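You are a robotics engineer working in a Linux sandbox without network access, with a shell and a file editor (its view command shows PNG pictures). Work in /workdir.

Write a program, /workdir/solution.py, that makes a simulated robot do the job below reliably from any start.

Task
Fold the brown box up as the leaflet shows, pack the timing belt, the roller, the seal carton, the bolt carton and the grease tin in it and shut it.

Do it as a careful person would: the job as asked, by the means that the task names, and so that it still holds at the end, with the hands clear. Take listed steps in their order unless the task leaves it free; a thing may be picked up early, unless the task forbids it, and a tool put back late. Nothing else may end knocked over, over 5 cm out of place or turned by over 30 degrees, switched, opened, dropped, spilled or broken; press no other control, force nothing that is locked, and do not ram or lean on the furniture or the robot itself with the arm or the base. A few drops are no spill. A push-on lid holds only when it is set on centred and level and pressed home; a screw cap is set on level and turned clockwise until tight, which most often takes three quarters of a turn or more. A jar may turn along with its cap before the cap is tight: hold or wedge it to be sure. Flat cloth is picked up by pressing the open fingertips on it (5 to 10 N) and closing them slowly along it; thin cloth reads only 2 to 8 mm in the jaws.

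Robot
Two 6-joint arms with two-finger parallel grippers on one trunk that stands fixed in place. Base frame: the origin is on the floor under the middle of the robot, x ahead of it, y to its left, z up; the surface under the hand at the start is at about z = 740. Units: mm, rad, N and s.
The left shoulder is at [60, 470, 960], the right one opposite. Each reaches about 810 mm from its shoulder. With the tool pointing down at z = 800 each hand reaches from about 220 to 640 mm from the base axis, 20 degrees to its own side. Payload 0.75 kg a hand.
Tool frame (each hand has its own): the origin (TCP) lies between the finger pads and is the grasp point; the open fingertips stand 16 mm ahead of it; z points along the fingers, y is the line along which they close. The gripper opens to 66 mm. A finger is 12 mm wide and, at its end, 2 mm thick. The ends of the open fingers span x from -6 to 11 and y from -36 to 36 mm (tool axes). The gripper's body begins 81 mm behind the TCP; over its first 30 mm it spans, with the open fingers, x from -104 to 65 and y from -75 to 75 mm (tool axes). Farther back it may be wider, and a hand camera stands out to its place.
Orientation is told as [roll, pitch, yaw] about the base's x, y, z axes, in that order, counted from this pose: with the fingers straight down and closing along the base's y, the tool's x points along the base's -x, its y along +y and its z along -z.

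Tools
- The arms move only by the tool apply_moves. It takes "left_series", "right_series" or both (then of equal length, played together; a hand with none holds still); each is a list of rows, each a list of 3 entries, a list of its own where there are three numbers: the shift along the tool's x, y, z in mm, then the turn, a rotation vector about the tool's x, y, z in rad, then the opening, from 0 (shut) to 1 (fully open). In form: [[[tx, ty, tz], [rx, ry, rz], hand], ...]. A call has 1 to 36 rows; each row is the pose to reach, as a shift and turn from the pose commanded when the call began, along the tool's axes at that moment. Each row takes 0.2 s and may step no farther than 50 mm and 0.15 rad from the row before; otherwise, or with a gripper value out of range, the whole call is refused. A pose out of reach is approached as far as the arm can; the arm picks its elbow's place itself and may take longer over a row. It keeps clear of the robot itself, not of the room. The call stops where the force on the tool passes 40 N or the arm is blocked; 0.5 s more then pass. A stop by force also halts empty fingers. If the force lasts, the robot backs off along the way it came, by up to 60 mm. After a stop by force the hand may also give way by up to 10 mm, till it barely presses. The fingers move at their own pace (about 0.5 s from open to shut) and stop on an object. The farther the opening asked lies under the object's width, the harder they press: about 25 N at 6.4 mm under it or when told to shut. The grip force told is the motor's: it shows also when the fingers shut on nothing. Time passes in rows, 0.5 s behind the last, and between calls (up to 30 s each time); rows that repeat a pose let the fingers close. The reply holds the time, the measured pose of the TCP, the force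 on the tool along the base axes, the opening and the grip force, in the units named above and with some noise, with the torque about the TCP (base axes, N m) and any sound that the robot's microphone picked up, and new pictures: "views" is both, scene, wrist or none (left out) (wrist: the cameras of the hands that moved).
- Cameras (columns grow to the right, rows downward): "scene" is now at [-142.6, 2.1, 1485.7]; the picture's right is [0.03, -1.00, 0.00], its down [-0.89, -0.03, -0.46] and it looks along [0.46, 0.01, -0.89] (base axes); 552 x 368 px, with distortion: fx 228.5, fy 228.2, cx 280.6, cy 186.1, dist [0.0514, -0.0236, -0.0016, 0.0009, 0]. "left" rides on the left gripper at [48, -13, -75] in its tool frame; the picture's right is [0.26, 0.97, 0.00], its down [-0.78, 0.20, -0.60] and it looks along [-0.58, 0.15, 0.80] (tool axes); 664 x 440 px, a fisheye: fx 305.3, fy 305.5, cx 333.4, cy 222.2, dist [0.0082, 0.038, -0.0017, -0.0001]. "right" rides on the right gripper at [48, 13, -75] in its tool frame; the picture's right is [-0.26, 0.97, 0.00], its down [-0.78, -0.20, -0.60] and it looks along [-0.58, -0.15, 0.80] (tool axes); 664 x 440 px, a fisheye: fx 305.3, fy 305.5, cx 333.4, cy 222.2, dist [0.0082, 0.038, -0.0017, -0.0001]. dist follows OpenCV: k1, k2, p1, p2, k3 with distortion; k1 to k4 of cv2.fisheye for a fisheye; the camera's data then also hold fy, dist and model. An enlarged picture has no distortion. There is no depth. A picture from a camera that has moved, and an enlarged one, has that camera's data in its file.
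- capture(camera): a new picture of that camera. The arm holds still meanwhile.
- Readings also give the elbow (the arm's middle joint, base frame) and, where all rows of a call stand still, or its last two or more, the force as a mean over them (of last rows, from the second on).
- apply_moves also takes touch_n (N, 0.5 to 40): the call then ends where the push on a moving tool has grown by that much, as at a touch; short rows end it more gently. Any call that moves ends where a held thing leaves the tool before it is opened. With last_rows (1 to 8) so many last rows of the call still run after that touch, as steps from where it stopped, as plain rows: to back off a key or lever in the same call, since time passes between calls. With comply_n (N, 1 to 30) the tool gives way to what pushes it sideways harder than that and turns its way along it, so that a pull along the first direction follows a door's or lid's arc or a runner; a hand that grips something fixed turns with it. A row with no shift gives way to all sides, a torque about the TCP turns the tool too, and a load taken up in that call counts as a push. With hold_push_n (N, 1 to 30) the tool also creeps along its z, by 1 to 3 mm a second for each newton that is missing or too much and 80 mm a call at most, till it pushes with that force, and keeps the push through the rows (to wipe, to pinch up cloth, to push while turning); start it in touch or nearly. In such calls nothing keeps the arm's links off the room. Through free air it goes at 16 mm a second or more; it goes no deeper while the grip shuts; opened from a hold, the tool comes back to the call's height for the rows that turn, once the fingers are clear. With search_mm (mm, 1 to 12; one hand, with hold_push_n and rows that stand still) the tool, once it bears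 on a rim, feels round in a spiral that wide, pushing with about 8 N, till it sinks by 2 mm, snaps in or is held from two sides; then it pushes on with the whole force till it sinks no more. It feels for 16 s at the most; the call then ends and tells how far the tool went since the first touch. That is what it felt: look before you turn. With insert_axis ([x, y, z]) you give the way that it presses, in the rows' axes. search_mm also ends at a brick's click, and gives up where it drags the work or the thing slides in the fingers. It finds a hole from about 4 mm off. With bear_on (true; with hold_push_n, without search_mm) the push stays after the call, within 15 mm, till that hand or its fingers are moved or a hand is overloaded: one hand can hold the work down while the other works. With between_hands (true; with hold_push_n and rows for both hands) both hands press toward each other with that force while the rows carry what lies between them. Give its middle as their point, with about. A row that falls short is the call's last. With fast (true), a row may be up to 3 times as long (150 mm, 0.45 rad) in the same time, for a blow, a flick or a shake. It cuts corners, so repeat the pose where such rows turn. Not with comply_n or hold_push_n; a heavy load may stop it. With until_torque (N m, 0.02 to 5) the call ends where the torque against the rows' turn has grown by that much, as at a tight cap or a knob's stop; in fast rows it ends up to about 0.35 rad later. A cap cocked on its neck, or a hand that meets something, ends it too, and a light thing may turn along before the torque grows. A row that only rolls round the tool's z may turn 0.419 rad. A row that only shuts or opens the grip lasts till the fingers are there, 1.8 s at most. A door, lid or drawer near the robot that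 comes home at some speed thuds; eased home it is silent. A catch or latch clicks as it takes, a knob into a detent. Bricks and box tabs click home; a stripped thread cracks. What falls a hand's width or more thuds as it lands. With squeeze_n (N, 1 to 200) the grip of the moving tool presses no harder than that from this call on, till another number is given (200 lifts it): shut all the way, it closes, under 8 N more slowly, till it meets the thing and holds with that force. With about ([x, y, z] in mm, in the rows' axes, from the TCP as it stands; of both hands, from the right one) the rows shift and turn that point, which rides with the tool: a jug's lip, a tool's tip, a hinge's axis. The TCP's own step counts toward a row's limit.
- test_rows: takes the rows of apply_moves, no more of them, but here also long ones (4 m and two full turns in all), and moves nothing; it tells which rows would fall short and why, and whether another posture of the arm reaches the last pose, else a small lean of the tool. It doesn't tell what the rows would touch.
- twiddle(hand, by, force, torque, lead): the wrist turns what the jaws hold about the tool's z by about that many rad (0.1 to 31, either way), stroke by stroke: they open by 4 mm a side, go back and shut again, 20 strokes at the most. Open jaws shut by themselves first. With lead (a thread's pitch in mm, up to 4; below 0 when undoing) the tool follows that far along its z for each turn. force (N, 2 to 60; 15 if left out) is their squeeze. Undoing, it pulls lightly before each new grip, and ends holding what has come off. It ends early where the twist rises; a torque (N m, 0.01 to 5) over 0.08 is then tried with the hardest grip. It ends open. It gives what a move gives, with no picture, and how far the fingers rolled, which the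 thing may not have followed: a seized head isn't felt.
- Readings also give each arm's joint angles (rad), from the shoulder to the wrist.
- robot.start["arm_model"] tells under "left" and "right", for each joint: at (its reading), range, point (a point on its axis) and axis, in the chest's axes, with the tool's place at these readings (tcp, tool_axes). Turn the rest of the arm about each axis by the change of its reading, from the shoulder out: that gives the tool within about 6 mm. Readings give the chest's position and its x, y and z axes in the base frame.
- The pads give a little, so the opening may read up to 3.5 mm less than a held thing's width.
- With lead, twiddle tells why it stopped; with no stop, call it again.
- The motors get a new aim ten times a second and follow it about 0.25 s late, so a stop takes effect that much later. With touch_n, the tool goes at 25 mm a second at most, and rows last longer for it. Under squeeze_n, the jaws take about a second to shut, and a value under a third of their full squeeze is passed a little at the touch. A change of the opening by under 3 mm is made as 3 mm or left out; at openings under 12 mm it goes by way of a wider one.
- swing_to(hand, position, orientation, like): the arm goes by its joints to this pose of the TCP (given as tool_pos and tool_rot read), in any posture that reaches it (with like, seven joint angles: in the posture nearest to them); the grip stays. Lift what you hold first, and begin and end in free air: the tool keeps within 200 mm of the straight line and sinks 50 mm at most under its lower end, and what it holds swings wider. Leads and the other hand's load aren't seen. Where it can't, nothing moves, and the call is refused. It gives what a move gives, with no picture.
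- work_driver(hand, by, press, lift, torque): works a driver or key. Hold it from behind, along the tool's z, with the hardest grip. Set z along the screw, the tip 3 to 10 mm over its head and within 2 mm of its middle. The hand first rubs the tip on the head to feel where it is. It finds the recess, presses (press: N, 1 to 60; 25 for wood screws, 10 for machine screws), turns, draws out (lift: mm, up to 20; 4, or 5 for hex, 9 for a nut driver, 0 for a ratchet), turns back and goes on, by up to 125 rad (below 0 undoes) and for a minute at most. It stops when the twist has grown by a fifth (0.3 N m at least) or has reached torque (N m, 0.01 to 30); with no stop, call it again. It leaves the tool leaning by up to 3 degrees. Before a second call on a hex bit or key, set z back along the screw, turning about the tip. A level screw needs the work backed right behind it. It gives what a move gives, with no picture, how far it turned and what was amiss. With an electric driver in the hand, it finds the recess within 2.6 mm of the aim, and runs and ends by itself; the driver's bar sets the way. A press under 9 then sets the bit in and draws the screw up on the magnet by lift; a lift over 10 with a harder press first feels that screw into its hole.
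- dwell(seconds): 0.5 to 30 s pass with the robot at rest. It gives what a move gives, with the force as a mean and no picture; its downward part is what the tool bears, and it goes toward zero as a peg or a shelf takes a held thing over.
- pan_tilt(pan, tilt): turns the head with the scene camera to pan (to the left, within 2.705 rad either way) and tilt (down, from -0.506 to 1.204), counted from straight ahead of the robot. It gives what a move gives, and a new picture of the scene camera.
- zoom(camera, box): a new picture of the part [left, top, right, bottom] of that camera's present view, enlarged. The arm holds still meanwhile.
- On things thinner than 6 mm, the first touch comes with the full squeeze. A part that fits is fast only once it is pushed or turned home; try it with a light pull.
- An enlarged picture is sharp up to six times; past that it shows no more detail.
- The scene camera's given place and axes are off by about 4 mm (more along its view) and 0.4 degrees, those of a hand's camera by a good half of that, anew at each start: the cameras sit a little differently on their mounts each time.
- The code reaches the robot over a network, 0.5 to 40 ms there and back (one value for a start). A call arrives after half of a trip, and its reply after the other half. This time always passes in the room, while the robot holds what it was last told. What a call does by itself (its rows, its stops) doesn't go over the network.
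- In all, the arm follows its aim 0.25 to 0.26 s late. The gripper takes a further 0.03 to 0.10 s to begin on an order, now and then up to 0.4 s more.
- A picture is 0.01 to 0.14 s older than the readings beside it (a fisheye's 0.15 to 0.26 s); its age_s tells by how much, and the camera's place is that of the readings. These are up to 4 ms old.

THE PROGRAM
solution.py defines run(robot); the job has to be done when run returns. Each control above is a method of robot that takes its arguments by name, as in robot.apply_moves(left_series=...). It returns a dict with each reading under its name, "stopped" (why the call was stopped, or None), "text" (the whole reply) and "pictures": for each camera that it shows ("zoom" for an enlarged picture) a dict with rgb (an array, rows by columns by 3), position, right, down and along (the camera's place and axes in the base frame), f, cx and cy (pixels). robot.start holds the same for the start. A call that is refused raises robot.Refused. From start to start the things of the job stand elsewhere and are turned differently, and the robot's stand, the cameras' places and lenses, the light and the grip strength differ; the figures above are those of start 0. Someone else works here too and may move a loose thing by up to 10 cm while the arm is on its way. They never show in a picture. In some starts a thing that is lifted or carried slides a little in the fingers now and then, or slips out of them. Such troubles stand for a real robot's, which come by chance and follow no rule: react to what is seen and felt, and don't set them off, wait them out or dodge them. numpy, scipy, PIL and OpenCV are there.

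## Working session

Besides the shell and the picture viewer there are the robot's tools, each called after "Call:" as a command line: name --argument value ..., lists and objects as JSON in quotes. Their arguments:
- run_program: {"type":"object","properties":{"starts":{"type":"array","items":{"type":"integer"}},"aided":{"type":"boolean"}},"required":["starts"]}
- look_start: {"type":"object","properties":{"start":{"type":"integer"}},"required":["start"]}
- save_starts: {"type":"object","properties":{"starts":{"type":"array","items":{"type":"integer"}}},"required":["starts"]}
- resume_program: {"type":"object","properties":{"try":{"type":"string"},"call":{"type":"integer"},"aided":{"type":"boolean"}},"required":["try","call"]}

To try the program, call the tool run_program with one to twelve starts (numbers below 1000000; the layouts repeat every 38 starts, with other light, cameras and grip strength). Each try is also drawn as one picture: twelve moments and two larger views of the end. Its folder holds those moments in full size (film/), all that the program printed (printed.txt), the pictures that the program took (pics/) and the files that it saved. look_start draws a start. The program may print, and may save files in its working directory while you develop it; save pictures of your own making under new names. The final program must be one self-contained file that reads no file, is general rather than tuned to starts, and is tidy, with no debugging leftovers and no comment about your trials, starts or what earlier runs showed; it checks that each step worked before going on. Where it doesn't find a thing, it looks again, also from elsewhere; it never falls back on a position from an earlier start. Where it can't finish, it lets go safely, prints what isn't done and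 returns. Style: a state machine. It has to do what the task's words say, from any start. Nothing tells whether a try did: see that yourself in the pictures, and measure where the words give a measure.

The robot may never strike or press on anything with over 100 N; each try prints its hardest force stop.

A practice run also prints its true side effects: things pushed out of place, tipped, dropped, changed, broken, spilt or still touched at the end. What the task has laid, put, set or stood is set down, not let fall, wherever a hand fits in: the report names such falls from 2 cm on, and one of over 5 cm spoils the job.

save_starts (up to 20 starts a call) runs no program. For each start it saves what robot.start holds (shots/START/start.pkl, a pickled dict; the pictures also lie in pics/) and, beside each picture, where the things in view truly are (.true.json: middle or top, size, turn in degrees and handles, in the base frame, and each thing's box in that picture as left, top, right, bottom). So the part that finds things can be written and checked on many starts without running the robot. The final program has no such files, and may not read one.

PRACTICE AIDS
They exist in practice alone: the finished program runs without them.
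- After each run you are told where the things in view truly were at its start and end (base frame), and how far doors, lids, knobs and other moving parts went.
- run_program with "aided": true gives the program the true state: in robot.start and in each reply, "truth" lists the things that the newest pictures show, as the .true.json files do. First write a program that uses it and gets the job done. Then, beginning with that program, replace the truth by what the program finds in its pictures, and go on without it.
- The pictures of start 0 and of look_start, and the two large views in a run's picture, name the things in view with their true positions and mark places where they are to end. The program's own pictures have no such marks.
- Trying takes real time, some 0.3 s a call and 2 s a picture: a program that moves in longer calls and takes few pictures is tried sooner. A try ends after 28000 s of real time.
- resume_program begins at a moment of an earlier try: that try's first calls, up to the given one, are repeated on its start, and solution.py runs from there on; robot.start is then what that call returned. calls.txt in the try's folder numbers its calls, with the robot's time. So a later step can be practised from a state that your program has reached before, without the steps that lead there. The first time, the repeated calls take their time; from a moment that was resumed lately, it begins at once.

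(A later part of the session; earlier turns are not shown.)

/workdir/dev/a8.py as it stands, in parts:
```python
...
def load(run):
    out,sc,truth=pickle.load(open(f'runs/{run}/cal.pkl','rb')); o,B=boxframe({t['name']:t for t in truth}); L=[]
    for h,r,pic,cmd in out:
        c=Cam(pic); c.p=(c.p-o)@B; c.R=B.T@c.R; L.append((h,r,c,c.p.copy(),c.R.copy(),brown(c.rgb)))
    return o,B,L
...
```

```bash
cd /workdir/dev; for f in cam a8 a11 a12 e20 a17; do echo "#### $f"; cat $f.py; done; ls ../runs/020_start3 ../runs/070_start5 ../shots/0 ../shots/0/pics
```

```text
#### cam
import cv2
class Cam:
    def __init__(s,pic):
        s.rgb=pic['rgb']; s.p=np.array(pic['position'],float)
        M=np.column_stack([pic['right'],pic['down'],pic['along']]).astype(float); u,_,v=np.linalg.svd(M); s.R=u@v
        s.f=np.array([pic['f'],pic.get('fy',pic['f'])]); s.c=np.array([pic['cx'],pic['cy']])
        d=pic.get('dist'); s.k=np.zeros(5) if d is None or len(d)==0 else np.array(d,float); s.fish=len(s.k)==4
    def px(s,q):
        if s.fish:
            r=np.maximum(np.hypot(q[...,0],q[...,1]),1e-9); t=np.arctan2(r,q[...,2]); t2=t*t; k=s.k
            m=q[...,:2]*(t*(1+t2*(k[0]+t2*(k[1]+t2*(k[2]+t2*k[3]))))/r)[...,None]
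        else:
            z=np.maximum(q[...,2],1e-3); x=q[...,0]/z; y=q[...,1]/z; r2=np.minimum(x*x+y*y,3.0); k=s.k
            d=1+r2*(k[0]+r2*(k[1]+r2*k[4]))
            m=np.stack([x*d+2*k[2]*x*y+k[3]*(r2+2*x*x),y*d+k[2]*(r2+2*y*y)+2*k[3]*x*y],-1)
        return m*s.f+s.c
    def project(s,P): return s.px((np.asarray(P,float)-s.p)@s.R)
    def sample(s,uv,img=None):
        uv=uv.astype(np.float32); return cv2.remap(s.rgb if img is None else img,uv[...,0],uv[...,1],cv2.INTER_LINEAR)
#### a8
exec(open('dev/base.py').read()+open('dev/kin.py').read()+open('dev/h.py').read()+open('dev/cam.py').read())
import sys
from scipy.ndimage import gaussian_filter1d
def brown(rgb):
    f=cv2.GaussianBlur(rgb.astype(np.float32),(0,0),0.6)
    return np.dstack([f[...,0]-f[...,2],f.mean(-1),f[...,0]-f[...,1]])
half=[(0,-192),(40,-192),(41,-195),(76,-195),(77,-192),(99,-192),(99,-147),(101.5,-147),None,(103,-146),(139,-146),(148,-130),(148,-88),(149.5,-88),(149.5,88),(148,88),(148,126),(139,143),(103,143),None,(99,143),(112,150),(126,166),(137,190),(137,295),(99,308),(97,312),(90,313),(80,352),(0,352)]
def segs(half):
    S=[]
    for a,b in zip(half,half[1:]):
        if a and b: S+=[(a,b),((-b[0],b[1]),(-a[0],a[1]))]
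    return np.array(S,float)
def samples(S,step=4):
    P=[];N=[];I=[]
    for i,(a,b) in enumerate(S):
        L=np.linalg.norm(b-a)
        if L<8: continue
        t=(b-a)/L; n=int((L-4)/step)+1
        for u in np.linspace(2.5,L-2.5,n): P.append(a+t*u); N.append([t[1],-t[0]]); I.append(i)
    return np.array(P),np.array(N),np.array(I)
def measure(c,F,P,N,w):
    P=np.c_[P,np.full(len(P),3.)]; N=np.c_[N,np.zeros(len(N))]
    P[:,2]=np.where(((c.p-P)*N).sum(1)>0,0,3)
    T=np.cross([0,0,1],N); uv=c.project(P); t=c.project(P+T*.5)-uv; t/=np.linalg.norm(t,axis=1)[:,None]; n=np.c_[t[:,1],-t[:,0]]
    n*=np.sign(((c.project(P+N*.5)-uv)*n).sum(1))[:,None]
    s=np.arange(-w-4,w+4.01,.5); G=uv[:,None]+n[:,None]*s[None,:,None]
    pr=c.sample(G,F); ok=(G[...,0]>1).all(1)&(G[...,0]<F.shape[1]-2).all(1)&(G[...,1]>1).all(1)&(G[...,1]<F.shape[0]-2).all(1)
    g=-gaussian_filter1d(pr[...,0],1.5,axis=1,order=1); k=np.argmax(g[:,8:-8],1)+8; r=np.arange(len(k))
    d=(g[r,k-1]-g[r,k+1])/(2*(g[r,k-1]-2*g[r,k]+g[r,k+1])-1e-9)
    i,o=pr[r,k-6],pr[r,k+6]
    ok&=(i[:,0]/i[:,1]>.3)&(o[:,0]/(o[:,1]+1)<.2)&(o[:,1]>.42*i[:,1])&(i[:,1]>50)&(np.abs(d)<1)
    return P,n,uv+n*(s[k]+.5*np.clip(d,-1,1))[:,None],ok
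def fit(c,F,P2,N2,ws=(25,25,16,10,6,4,3)):
    p0,Ra=c.p.copy(),c.R.copy(); x=np.zeros(6); piv=p0+Ra[:,2]*90
    def put(x): M=rv(x[3:]); c.R=M@Ra; c.p=piv+M@(p0-piv)+x[:3]
    for w in ws:
        P,n,m,ok=measure(c,F,P2,N2,w); P,n,m=P[ok],n[ok],m[ok]
        for it in range(3):
            def res(x): put(x); return ((c.project(P)-m)*n).sum(1)
            r=res(x); J=np.column_stack([(res(x+e)-r)/e.sum() for e in np.diag([.01]*3+[1e-4]*3)])
            wt=1/(1+(r/(w/3))**2)/(w/3)**2; pr=np.array([1/6.]*3+[1/.05]*3)**2
            H=J.T@(J*wt[:,None])+np.diag(pr); x=x-np.linalg.solve(H,J.T@(wt*r)+pr*x)
        r=res(x)
    return len(r),np.median(np.abs(r)),np.sqrt(np.diag(np.linalg.inv(H)))
def load(run):
    out,sc,truth=pickle.load(open(f'runs/{run}/cal.pkl','rb')); o,B=boxframe({t['name']:t for t in truth}); L=[]
    for h,r,pic,cmd in out:
        c=Cam(pic); c.p=(c.p-o)@B; c.R=B.T@c.R; L.append((h,r,c,c.p.copy(),c.R.copy(),brown(c.rgb)))
    return o,B,L
if __name__=='__main__':
    P2,N2,I=samples(segs(half)); S=2.5
    Y,X=np.meshgrid(np.arange(370,-210,-1/S),np.arange(160,-160,-1/S)); G=np.stack([X,Y,3+0*X],-1)
    acc=np.zeros(G.shape); ws=np.zeros(X.shape)
    for run in ('020_start3','020_start5'):
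        o,B,L=load(run)
        for h,r,c,p0,Ra,F in L:
            n,e,sd=fit(c,F,P2,N2)
            Q=B.T@rpy2R(r[h+'_tool_rot']); p=(np.array(r[h+'_tool_pos'])-o)@B; M=c.R@Ra.T
            print(h[0],n,'%.2f'%e,'tcp',c.p+M@(p-p0)-p,'rot(tool)',np.degrees(Q.T@logR(M)),'sd',sd[:3],np.degrees(sd[3:]))
            if n>80 and e<.6:
                uv=c.project(G); im=c.sample(uv).astype(float); d=G-c.p; D=np.linalg.norm(d,axis=-1)
                w=cv2.erode((im.mean(-1)>48).astype(np.uint8)|0,np.ones((3,3)))
                w=cv2.erode(cv2.morphologyEx(w,cv2.MORPH_CLOSE,np.ones((21,21))),np.ones((21,21)))*(-d[...,2]/D**2*100)**6
                acc+=im*w[...,None]; ws+=w
    im=(acc/(ws[...,None]+1e-12)).astype(np.uint8); cv2.imwrite('pics/mosaic.png',im[...,::-1])
    for a,b in segs(half): cv2.line(im,(int((370-a[1])*S),int((160-a[0])*S)),(int((370-b[1])*S),int((160-b[0])*S)),(0,255,255),1)
    cv2.imwrite('pics/m.png',im[...,::-1])
#### a11
__name__='x'; exec(open('dev/a8.py').read())
from scipy.optimize import least_squares
np.seterr(all='ignore')
half=[(0,-192.3),(38.5,-192.3),None,(40.5,-195.3),(71.5,-195.3),None,(73.5,-192.3),(95.8,-192.3),(98.7,-148),None,(104.5,-148.2),(137.5,-148.2),(147.6,-128.2),(147.6,-88.2),None,(149.6,-88.2),(149.6,88.2),None,(147.6,88.2),(147.6,123.2),(138,143.2),(104.5,143.2),None,(113,153),(122,163),(130,175.5),(137,189),(137,290.5),(99,305.5),None,(93,312.7),(81,352.7),(0,352.7)]
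P2,N2,I=samples(segs(half),3); poses=np.load('dev/poses.npy'); D={}
for run,st in (('020_start3',3),('020_start5',5)):
    o,B,L=load(run); o2=np.r_[poses[st,:2],740]; B2=Rz(poses[st,2])
    for h,r,c,p0,Ra,F in L:
        n,e,sd=fit(c,F,P2,N2)
        if n<100 or e>.3: continue
        P,nn,m,ok=measure(c,F,P2,N2,3); rr=((c.project(P)-m)*nn).sum(1); ok&=np.abs(rr)<1
        q=q6(r[h+'_joint angles']); p,Q=np.array(r[h+'_tool_pos']),rpy2R(r[h+'_tool_rot'])
        D.setdefault((st,h),[]).append(dict(q=q,p=p,Q=Q,cp=Q.T@(o+B@p0-p),cR=Q.T@B@Ra,c=c,P=o2+P[ok]@B2.T,n=nn[ok],m=m[ok],tp=o2+B2@c.p,tR=B2@c.R,e=e,sd=sd))
pickle.dump({k:[{a:b for a,b in d.items() if a!='c'}|{'cam':(d['c'].f,d['c'].c,d['c'].k)} for d in v] for k,v in D.items()},open('dev/cal_obs.pkl','wb'))
#### a12
exec(open('dev/base.py').read()+open('dev/kin.py').read()+open('dev/cam.py').read())
from scipy.optimize import least_squares
np.set_printoptions(precision=2)
D=pickle.load(open('dev/cal_obs.pkl','rb'))
def grav(h,q):
    s=SIDE[h]; p,Q,e,w=fk(h,q); A=Rz(s*q[0]); B=A@Ry(q[1]+q[2]); S=SHOULDER[h]
    ax=[s*A[:,2],A[:,1],A[:,1],s*B[:,2],(B@Rz(s*q[3]))[:,1],s*Q[:,2]]; at=[S,S,e,w,w,w]
    M=[((S+e)/2,.8,1),((e+w)/2,.75,2),(w+Q@[-8,0,85],.85,5)]
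    return np.array([sum(ax[j]@np.cross(c-at[j],[0,0,-9.81*m])/1000 for c,m,l in M if l>=j) for j in range(6)])
for (st,h),L in D.items():
  for mode in (0,1,2):
    def pose(d,x):
        t=grav(h,d['q']); dq=x[:6]+(x[12:18]*t if mode>0 else 0)+(x[18:24]*np.tanh(t/.03) if mode>1 else 0)
        J=jac(h,d['q'])@dq; Q=rv(J[3:])@d['Q']; p=d['p']+J[:3]*1000
        return p+Q@(d['cp']+x[6:9]),Q@rv(x[9:12])@d['cR']
    def res(x):
        r=[x[:6]/[.01,.01,.01,.03,.03,.1],x[6:9]/2,x[9:12]/.004,x[12:18]/[.01,.01,.01,.03,.03,.1],x[18:24]/.01]
        for d in L:
            c=Cam.__new__(Cam); c.f,c.c,c.k=d['cam']; c.fish=True; c.p,c.R=pose(d,x)
            r.append(((c.project(d['P'])-d['m'])*d['n']).sum(1)/5)
        return np.concatenate(r)
    s=least_squares(res,np.zeros(24)); x=s.x
    print(st,h,mode,'rms px %.2f'%(5*np.sqrt(np.mean(s.fun[24:]**2))),'off deg',np.degrees(x[:6]),'cam',x[6:9],np.degrees(x[9:12]))
    if mode: print('      flex mrad/Nm',x[12:18]*1000,'play deg',np.degrees(x[18:]))
    E=[]
    for d in L:
        p,R=pose(d,x); tip=d['cR'].T@(np.array([0,0,16])-d['cp']); E.append(np.r_[d['tp']+d['tR']@tip-p-R@tip,np.degrees(d['Q'].T@logR(d['tR']@R.T))])
    print('      tip err rms',np.sqrt(np.mean(np.square(E),0)),'med fit',np.median([d['e'] for d in L]).round(2),len(L))
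#### e20
def side(L,h,s):
    L.locate(); f=Flap(L,h,'left side' if s<0 else 'right side',(s*101.5,-30),(-s,0,0),48.2); f.choose(); f.land()
    f.stick(0,40,0,-1)
    f.stick(L.ang(f.name),45,0)
    f.clamp(L.ang(f.name),25,1)
    f.leave(); f.over(L.ang(f.name),146,3); f.leave(); f.sh('left')
def run(robot):
    L=Lab(robot); b=L.b; W=L.W; h='right'
    L.drag2((392,-120),0)
    L.park('left')
    side(L,h,-1); side(L,h,1)
    print(' '*2000)
#### a17
exec(open('dev/base.py').read()+open('dev/kin.py').read()+open('dev/cam.py').read())
import glob
np.set_printoptions(precision=2)
rows=[]
for f in sorted(glob.glob('runs/070*/sv.pkl')):
    o,t0,t1=pickle.load(open(f,'rb')); T={t['name']:t for t in t0}; C=[Cam(p) for p in o[1:]]
    X,Y=np.meshgrid(np.arange(300,650,10.),np.arange(300,520,10.)); tab=np.median(C[0].sample(C[0].project(np.dstack([X,Y,740+0*X]))).reshape(-1,3),0)
    b=T['brown box']['centre']; X,Y=np.meshgrid(np.arange(-50,50,5.)+b[0],np.arange(-50,50,5.)+b[1]); card=np.median(C[1].sample(C[1].project(np.dstack([X,Y,740+0*X]))).reshape(-1,3),0)
    print(f,'table',tab,'card',card/tab); row=[]
    for n in ('timing belt','roller','seal carton','bolt carton','grease tin'):
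        t=T[n]; c=C[0 if t['centre'][1]>0 else 2]; Y,X=np.meshgrid(np.arange(80,-80,-.75)+t['centre'][1],np.arange(80,-80,-.75)+t['centre'][0])
        im=c.sample(c.project(np.dstack([X,Y,t['foot_top_z'][1]+0*X])))/tab; row.append(np.clip(im*110,0,255).astype(np.uint8))
        r=np.hypot(X-t['centre'][0],Y-t['centre'][1]); print('   ',n,np.median(im[(r>10)&(r<16)],0),end='')
    print(); rows.append(np.hstack(row))
cv2.imwrite('pics/m.png',np.vstack(rows[:4])[...,::-1]); print({k:v for k,v in o[1].items() if k!='rgb'})
../runs/020_start3:
cal.pkl
calls.txt
film
film.png
pics
printed.txt
solution.py

../runs/070_start5:
calls.txt
film
film.png
pics
printed.txt
solution.py
st.pkl
sv.pkl

../shots/0:
pics
start.pkl

../shots/0/pics:
000_left.json
000_left.png
000_left.true.json
000_right.json
000_right.png
000_right.true.json
000_scene.json
000_scene.png
000_scene.true.json
```

View /workdir/start0/pics/000_scene.png

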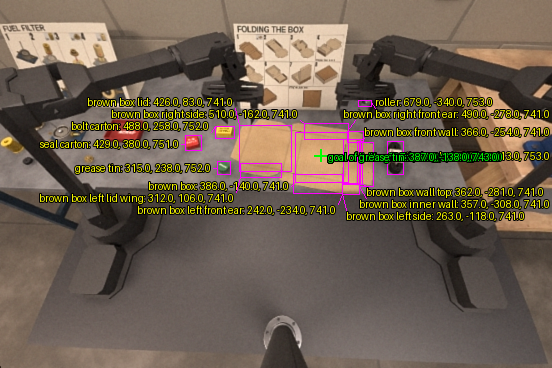

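```bash
cd /workdir; cat > dev/b1.py <<'E'
import pickle,glob,json,numpy as np,cv2
np.set_printoptions(precision=0,suppress=True,linewidth=200)
P=np.load('dev/poses.npy')
for s in range(26):
    T={}
    for c in ('scene','left','right'):
        j=json.load(open(f'shots/{s}/pics/000_{c}.true.json'))
        j=j if isinstance(j,list) else j.get('things',j)
        for t in j: T[t['name']]=t
    o=P[s]; B=np.array([[np.cos(o[2]),-np.sin(o[2])],[np.sin(o[2]),np.cos(o[2])]])
    print(s,o[:2],round(np.degrees(o[2])),'leaf',T.get('box leaflet',{}).get('centre'),*[(n[:4],tuple(int(v) for v in T[n]['centre'][:2])) if n in T else (n[:4],None) for n in ('timing belt','roller','seal carton','bolt carton','grease tin')])
print(sorted(T))
rows=[]
for f in sorted(glob.glob('runs/070*/sv.pkl'))[:3]:
    o,t0,t1=pickle.load(open(f,'rb')); rows.append(np.hstack([cv2.resize(p['rgb'],(552,368)) for p in o]))
cv2.imwrite('pics/m.png',np.vstack(rows)[...,::-1])
E
python3 dev/b1.py; tail -20 runs/070_start5/solution.py
```

```text
0 [ 386. -140.] -10 leaf None ('timi', (377, -413)) ('roll', (679, -340)) ('seal', (429, 380)) ('bolt', (488, 258)) ('grea', (315, 238))
1 [ 422. -105.] -4 leaf None ('timi', (437, -501)) ('roll', (279, -335)) ('seal', (477, 392)) ('bolt', (693, 340)) ('grea', (298, 277))
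2 [ 449. -161.] 22 leaf None ('timi', (586, -441)) ('roll', (352, -389)) ('seal', (553, 197)) ('bolt', (350, 249)) ('grea', (645, 351))
3 [471. -46.] -5 leaf None ('timi', (647, -276)) ('roll', (495, -353)) ('seal', (696, 361)) ('bolt', (570, 406)) ('grea', (358, 323))
4 [346. -86.] -11 leaf None ('timi', (657, -327)) ('roll', (399, -413)) ('seal', (380, 447)) ('bolt', (367, 325)) ('grea', (564, 351))
5 [ 308. -122.] 1 leaf None ('timi', (408, -385)) ('roll', (512, -302)) ('seal', (299, 355)) ('bolt', (604, 267)) ('grea', (457, 260))
6 [462. -27.] 11 leaf None ('timi', (616, -286)) ('roll', (327, -289)) ('seal', (423, 463)) ('bolt', (667, 389)) ('grea', (524, 447))
7 [349. -81.] 11 leaf None ('timi', (383, -401)) ('roll', (521, -365)) ('seal', (497, 331)) ('bolt', (639, 281)) ('grea', (379, 334))
8 [440. -31.] 21 leaf None ('timi', (650, -291)) ('roll', (338, -337)) ('seal', (572, 373)) ('bolt', (411, 435)) ('grea', (702, 471))
9 [424. -45.] 24 leaf None ('timi', (679, -362)) ('roll', (486, -381)) ('seal', (325, 376)) ('bolt', (467, 343)) ('grea', (560, 255))
10 [ 361. -129.] -1 leaf None ('timi', (648, -448)) ('roll', (395, -496)) ('seal', (543, 185)) ('bolt', (401, 295)) ('grea', (700, 180))
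11 [477. -79.] 27 leaf None ('timi', (700, -286)) ('roll', (428, -304)) ('seal', (526, 370)) ('bolt', (550, 467)) ('grea', (599, 281))
12 [454.  13.] -14 leaf None ('timi', (588, -365)) ('roll', (377, -352)) ('seal', (323, 458)) ('bolt', (749, 354)) ('grea', (671, 402))
13 [442. -35.] 11 leaf None ('timi', (571, -476)) ('roll', (442, -368)) ('seal', (327, 390)) ('bolt', (462, 466)) ('grea', (612, 274))
14 [ 396. -116.] -1 leaf None ('timi', (501, -496)) ('roll', (660, -323)) ('seal', (349, 329)) ('bolt', (726, 268)) ('grea', (540, 298))
15 [411. -88.] -11 leaf None ('timi', (704, -333)) ('roll', (508, -453)) ('seal', (339, 365)) ('bolt', (516, 348)) ('grea', (727, 370))
16 [501. -34.] 10 leaf None ('timi', (623, -364)) ('roll', (378, -267)) ('seal', (372, 463)) ('bolt', (488, 397)) ('grea', (567, 499))
17 [475. -14.] 8 leaf None ('timi', (567, -311)) ('roll', (438, -391)) ('seal', (588, 481)) ('bolt', (431, 410)) ('grea', (657, 404))
18 [ 348. -158.] 7 leaf None ('timi', (462, -467)) ('roll', (298, -490)) ('seal', (575, 200)) ('bolt', (366, 359)) ('grea', (480, 279))
19 [328. -68.] 25 leaf None ('timi', (494, -430)) ('roll', (358, -466)) ('seal', (400, 382)) ('bolt', (617, 185)) ('grea', (496, 230))
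20 [ 301. -110.] -14 leaf None ('timi', (615, -427)) ('roll', (379, -412)) ('seal', (325, 339)) ('bolt', (471, 265)) ('grea', (699, 256))
21 [ 429. -123.] 25 leaf None ('timi', (637, -443)) ('roll', (296, -400)) ('seal', (421, 302)) ('bolt', (514, 274)) ('grea', (715, 287))
22 [482.  -4.] -12 leaf None ('timi', (644, -331)) ('roll', (364, -315)) ('seal', (511, 508)) ('bolt', (445, 362)) ('grea', (611, 397))
23 [440.   3.] 4 leaf None ('timi', (516, -339)) ('roll', (605, -318)) ('seal', (320, 528)) ('bolt', (766, 384)) ('grea', (666, 448))
24 [309. -85.] -23 leaf None ('timi', (425, -370)) ('roll', (393, -485)) ('seal', (313, 342)) ('bolt', (484, 385)) ('grea', (623, 253))
25 [ 374. -213.] -7 leaf None ('timi', (560, -484)) ('roll', (357, -438)) ('seal', (600, 130)) ('bolt', (432, 269)) ('grea', (294, 265))
['bolt carton', 'brown box', 'brown box back wall', 'brown box front wall', 'brown box inner wall', 'brown box inside', 'brown box left back ear', 'brown box left lid wing', 'brown box lid', 'brown box lid flap', 'brown box right lid wing', 'brown box wall top', 'grease tin', 'roller', 'seal carton', 'timing belt']
    bias+=.7*go(((10,th/2+3,th/2+3),46,0,8,1,2),((24,15,22),46,0,8,2,2))
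    bias+=.7*go(((45,17,24),44,20,8,3,0),((60,20,25),42,50,8,3,0))
    bias+=.7*go(((70,26,27),40,66,8,3,0))
    bias+=.7*go(((75,36,33),35,66,8,3,0))
    go(((78,50,44),28,66,8,4,0))
    go(((80,64,54),17,58,8,5,0))
    go(((83,75,63),10,44,9,5,0))
    go(((86,84,73),5,27,10,4,2))
    go(((90,90,90),0,5,12,0,3))
    go(((90,90,90),-3,0,12,0,6))
exec(open('/workdir/dev/cam.py').read())
def run(robot):
    b=Rig(robot); Q={h:Rz(SIDE[h]*0.0)@R0 for h in HANDS}
    b.play(**{h:b.jplan(h,np.array([270,-SIDE[h]*560,1010.]),Q[h],66) for h in HANDS})
    pic=robot.capture(camera='scene')['pictures']['scene']; c=Cam(pic); out=[pic]
    for xs,ys in (((200,800),(120,620)),((160,720),(-400,380)),((200,800),(-620,-180))):
        uv=c.project([[x,y,z] for x in xs for y in ys for z in (740,770)]); box=np.r_[np.maximum(uv.min(0),0),np.minimum(uv.max(0),[552,368])]
        z=robot.zoom(camera='scene',box=[int(v) for v in box]); out.append(z['pictures']['zoom']); print(box,out[-1]['rgb'].shape,out[-1]['f'])
    pickle.dump((out,robot.start['truth'],z.get('truth')),open('sv.pkl','wb'))
    print(' '*2000)
```

View /workdir/pics/m.png

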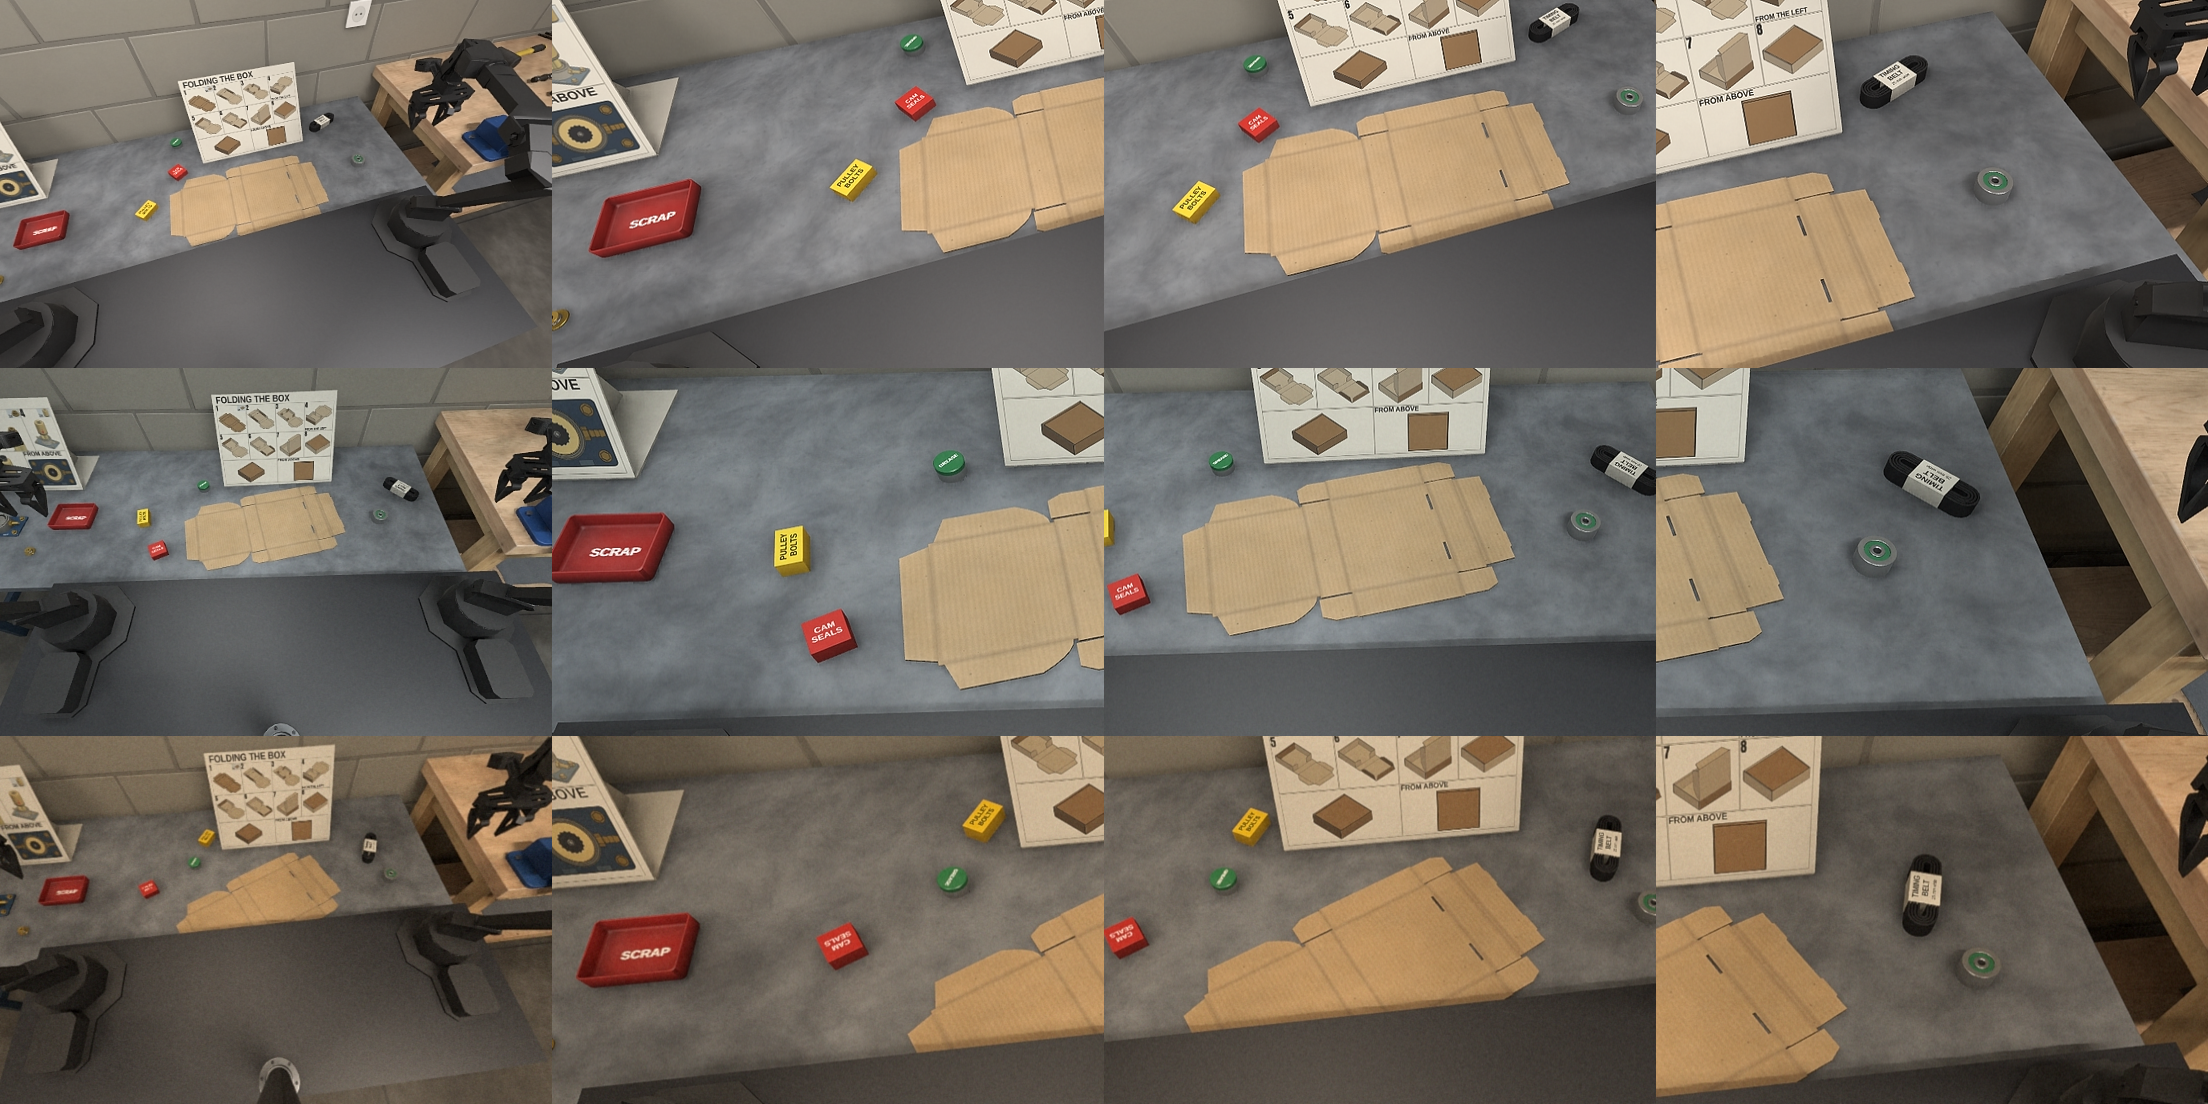

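```bash
cd /workdir; ls runs | tail -30; ls runs/069*/film runs/069*/pics runs/066*/pics | head -60; python3 - <<'E'
import cv2,glob,numpy as np
fs=[sorted(glob.glob(f'runs/{r}*/film/*'))[-k] for r,k in (('040',1),('050',1),('057',1),('066',1),('069',1),('066',8))]
print(fs,[cv2.imread(f).shape for f in fs])
I=[cv2.resize(cv2.imread(f),(740,520)) for f in fs]
cv2.imwrite('pics/m.png',np.vstack([np.hstack(I[:3]),np.hstack(I[3:])]))
E
```

```text
046_start3
047_start3
048_start3
049_start3
050_start3
051_start3
052_start3
053_start3
054_start3
055_start3
056_start3
057_start3
058_start3
059_start3
060_start3
061_start3
062_start3
063_start3
064_start3
065_start3
066_start3
067_start3
068_start3
069_start3
070_start10
070_start13
070_start19
070_start23
070_start25
070_start5
runs/069_start3/film:
00_890s.png
01_890s.png
02_890s.png
03_941s.png
04_941s.png
05_941s.png
06_941s.png
07_941s.png
08_941s.png
09_941s.png
10_941s.png
11_941s.png
['runs/040_start3/film/11_391s.png', 'runs/050_start3/film/11_458s.png', 'runs/057_start3/film/11_673s.png', 'runs/066_start3/film/11_891s.png', 'runs/069_start3/film/11_941s.png', 'runs/066_start3/film/04_148s.png'] [(400, 640, 3), (400, 640, 3), (400, 640, 3), (400, 640, 3), (400, 640, 3), (400, 640, 3)]ls: cannot access 'runs/069*/pics': No such file or directory
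ls: cannot access 'runs/066*/pics': No such file or directory
```

View /workdir/pics/m.png

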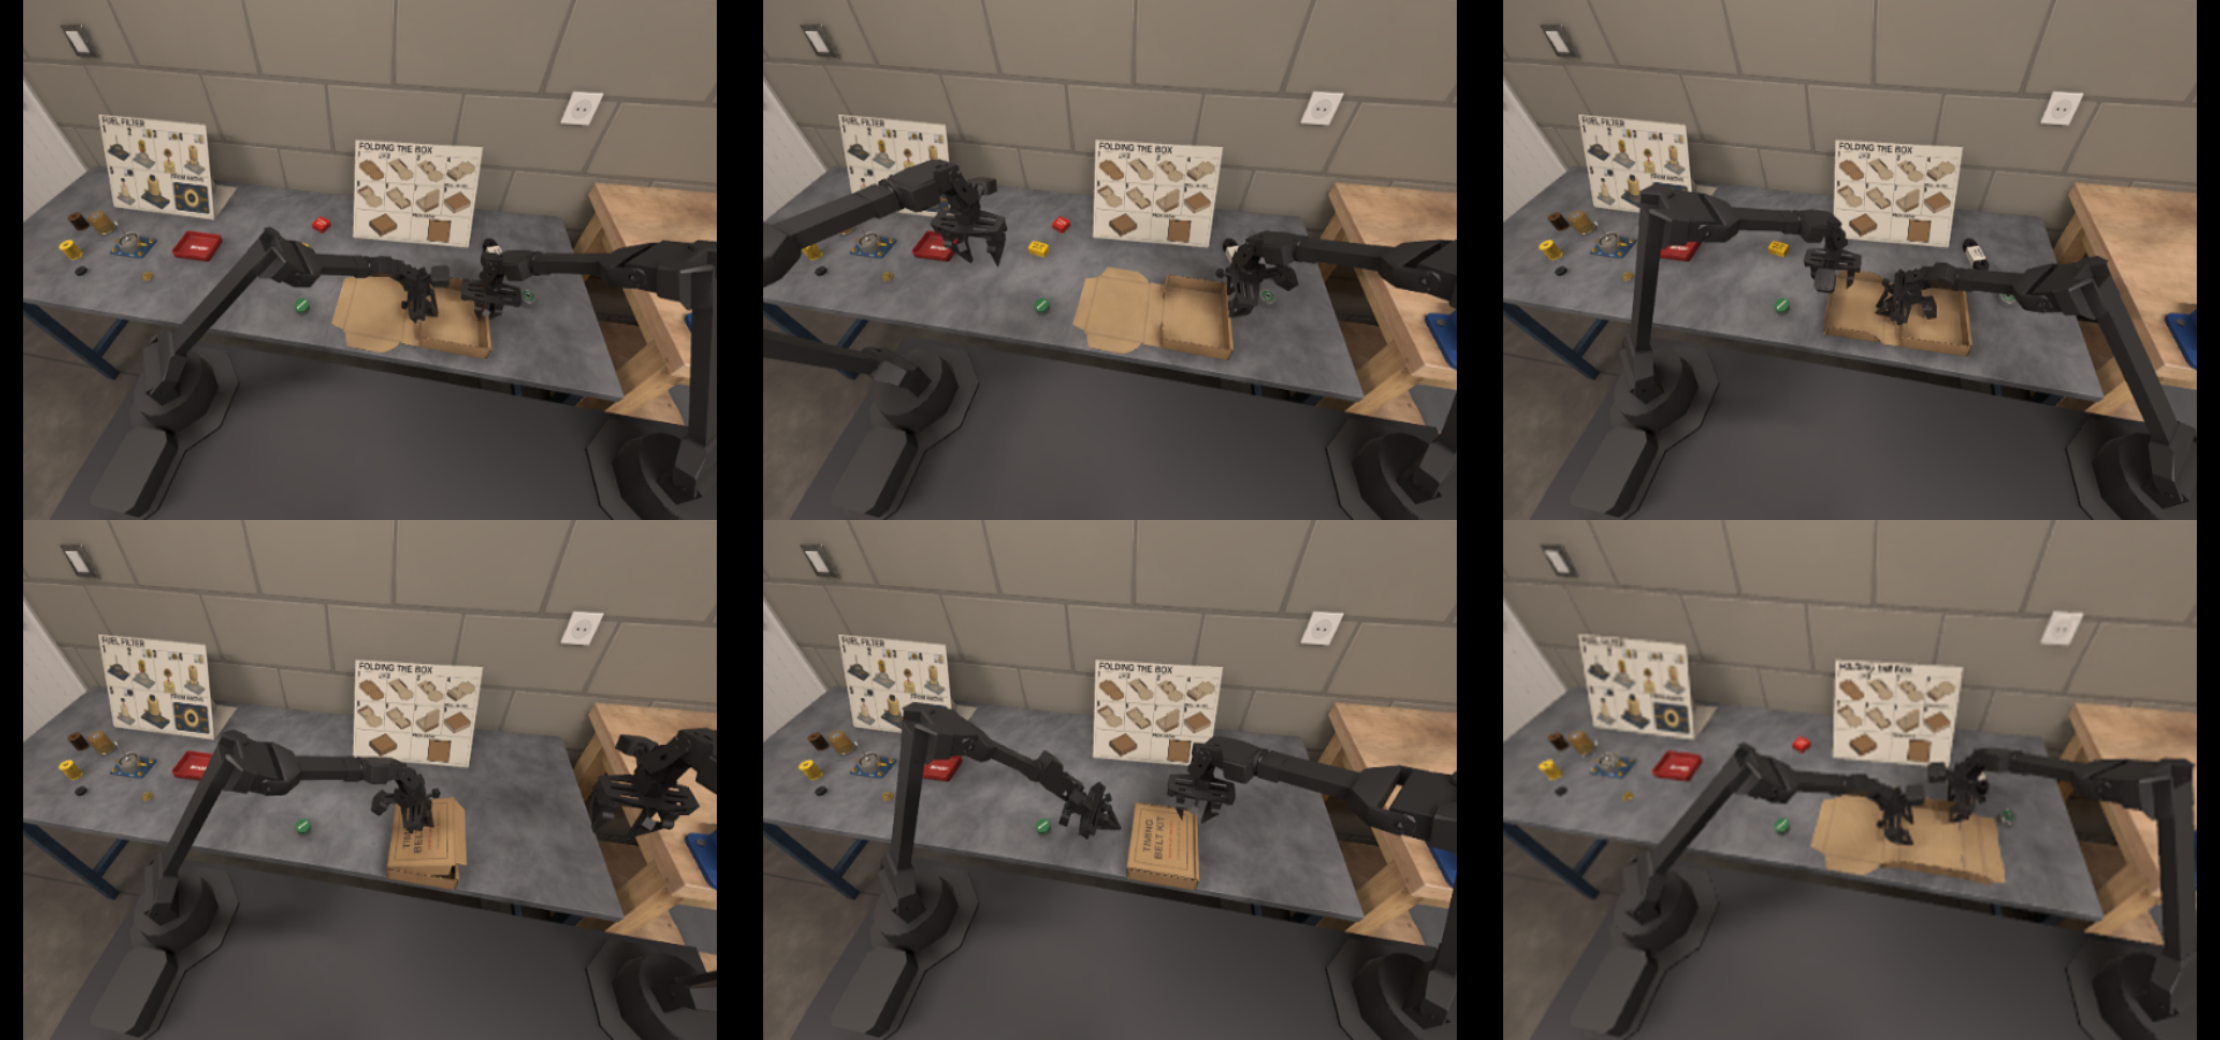

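```bash
cd /workdir; python3 - <<'E'
import pickle,cv2,numpy as np
I=[]
for run in ('020_start3','020_start5'):
    out,sc,truth=pickle.load(open(f'runs/{run}/cal.pkl','rb'))
    I.append(np.hstack([out[k][2]['rgb'] for k in (0,5,20)]))
    print([ (o[0][0],np.percentile(o[2]['rgb'][...,0],90).round()) for o in out])
print({k:v for k,v in out[0][2].items() if k!='rgb'}); print(type(sc), out[0][1].keys())
cv2.imwrite('pics/m.png',np.vstack(I)[...,::-1])
E
tail -22 runs/020_start3/solution.py
```

```text
[('r', np.float64(168.0)), ('r', np.float64(176.0)), ('r', np.float64(167.0)), ('r', np.float64(181.0)), ('r', np.float64(187.0)), ('r', np.float64(181.0)), ('r', np.float64(188.0)), ('r', np.float64(162.0)), ('r', np.float64(177.0)), ('r', np.float64(170.0)), ('r', np.float64(186.0)), ('r', np.float64(165.0)), ('r', np.float64(157.0)), ('r', np.float64(169.0)), ('l', np.float64(190.0)), ('l', np.float64(197.0)), ('l', np.float64(196.0)), ('l', np.float64(192.0)), ('l', np.float64(207.0)), ('l', np.float64(192.0)), ('l', np.float64(214.0)), ('l', np.float64(191.0)), ('l', np.float64(183.0)), ('l', np.float64(226.0)), ('l', np.float64(189.0)), ('l', np.float64(203.0)), ('l', np.float64(194.0)), ('l', np.float64(176.0))]
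[('r', np.float64(189.0)), ('r', np.float64(179.0)), ('r', np.float64(172.0)), ('r', np.float64(193.0)), ('r', np.float64(182.0)), ('r', np.float64(192.0)), ('r', np.float64(196.0)), ('r', np.float64(163.0)), ('r', np.float64(171.0)), ('r', np.float64(174.0)), ('r', np.float64(181.0)), ('r', np.float64(182.0)), ('r', np.float64(174.0)), ('r', np.float64(181.0)), ('l', np.float64(190.0)), ('l', np.float64(171.0)), ('l', np.float64(176.0)), ('l', np.float64(178.0)), ('l', np.float64(186.0)), ('l', np.float64(184.0)), ('l', np.float64(183.0)), ('l', np.float64(183.0)), ('l', np.float64(165.0)), ('l', np.float64(198.0)), ('l', np.float64(183.0)), ('l', np.float64(190.0)), ('l', np.float64(163.0)), ('l', np.float64(174.0))]
{'position': array([ 278.6, -184.4,  884. ]), 'right': array([-0.8777, -0.3794, -0.2925]), 'down': array([-0.4789,  0.6798,  0.5553]), 'along': array([-0.0119,  0.6276, -0.7785]), 'f': 305.3, 'cx': 333.4, 'cy': 222.2, 'fy': 305.5, 'dist': array([ 0.0082,  0.038 , -0.0017, -0.0001]), 'model': 'fisheye', 'age_s': 0.226}
<class 'list'> dict_keys(['stopped', 'text', 'clock', 'left_tool_pos', 'left_tool_rot', 'left_ft_force', 'left_mean force', 'left_ft_torque', 'left_grip_width', 'left_grasp_force', 'left_joint angles', 'left_elbow', 'right_tool_pos', 'right_tool_rot', 'right_ft_force', 'right_mean force', 'right_ft_torque', 'right_grip_width', 'right_grasp_force', 'right_joint angles', 'right_elbow', 'chest position', 'chest axes', 'head pan, tilt', 'truth'])
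    return out
def run(robot):
    b=Bot(robot); o,B=boxframe(b.truth()); W=lambda *p:o+B@np.array(p,float); Z=np.zeros(3)
    rng=np.random.default_rng(1); out=[]
    park={'left':np.array([250,480,1000.]),'right':np.array([250,-480,1000.])}
    b.move(left=jway(b,'left',park['left'],R0,1),right=jway(b,'right',park['right'],R0,1),step=50,turn=0.15)
    sc=[robot.capture(camera='scene')['pictures']['scene']]
    for h in ('right','left'):
        s=SIDE[h]; n=0
        while n<14:
            tip=W(rng.uniform(-150,100),rng.uniform(-170,0) if h=='right' else rng.uniform(60,280),rng.uniform(40,150))
            yaw=s*(0.8+rng.uniform(-1.6,1.6)); az=s*(0.8+rng.uniform(-1.2,1.2)); tl=rng.uniform(0,0.7)
            Q=rv(tl*np.array([np.sin(az),-np.cos(az),0]))@Rz(yaw)@R0
            p=attip(tip,Q,(2.5,0,16)); q=ik(h,p,Q)
            if q is None or np.any(q<QLO+.1) or np.any(q>QHI-.1) or q[4]<0.3: continue
            n+=1
            b.move(**{h:jway(b,h,p,Q,1)},step=50,turn=0.15)
            r=robot.dwell(seconds=0.5); pic=robot.capture(camera=h)['pictures'][h]
            out.append((h,{k:v for k,v in r.items() if k!='pictures'},pic,b.cmd[h]))
        b.move(**{h:jway(b,h,park[h],R0,1)},step=50,turn=0.15)
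    pickle.dump((out,sc,robot.start['truth']),open('cal.pkl','wb'))
    print(' '*2000)
```

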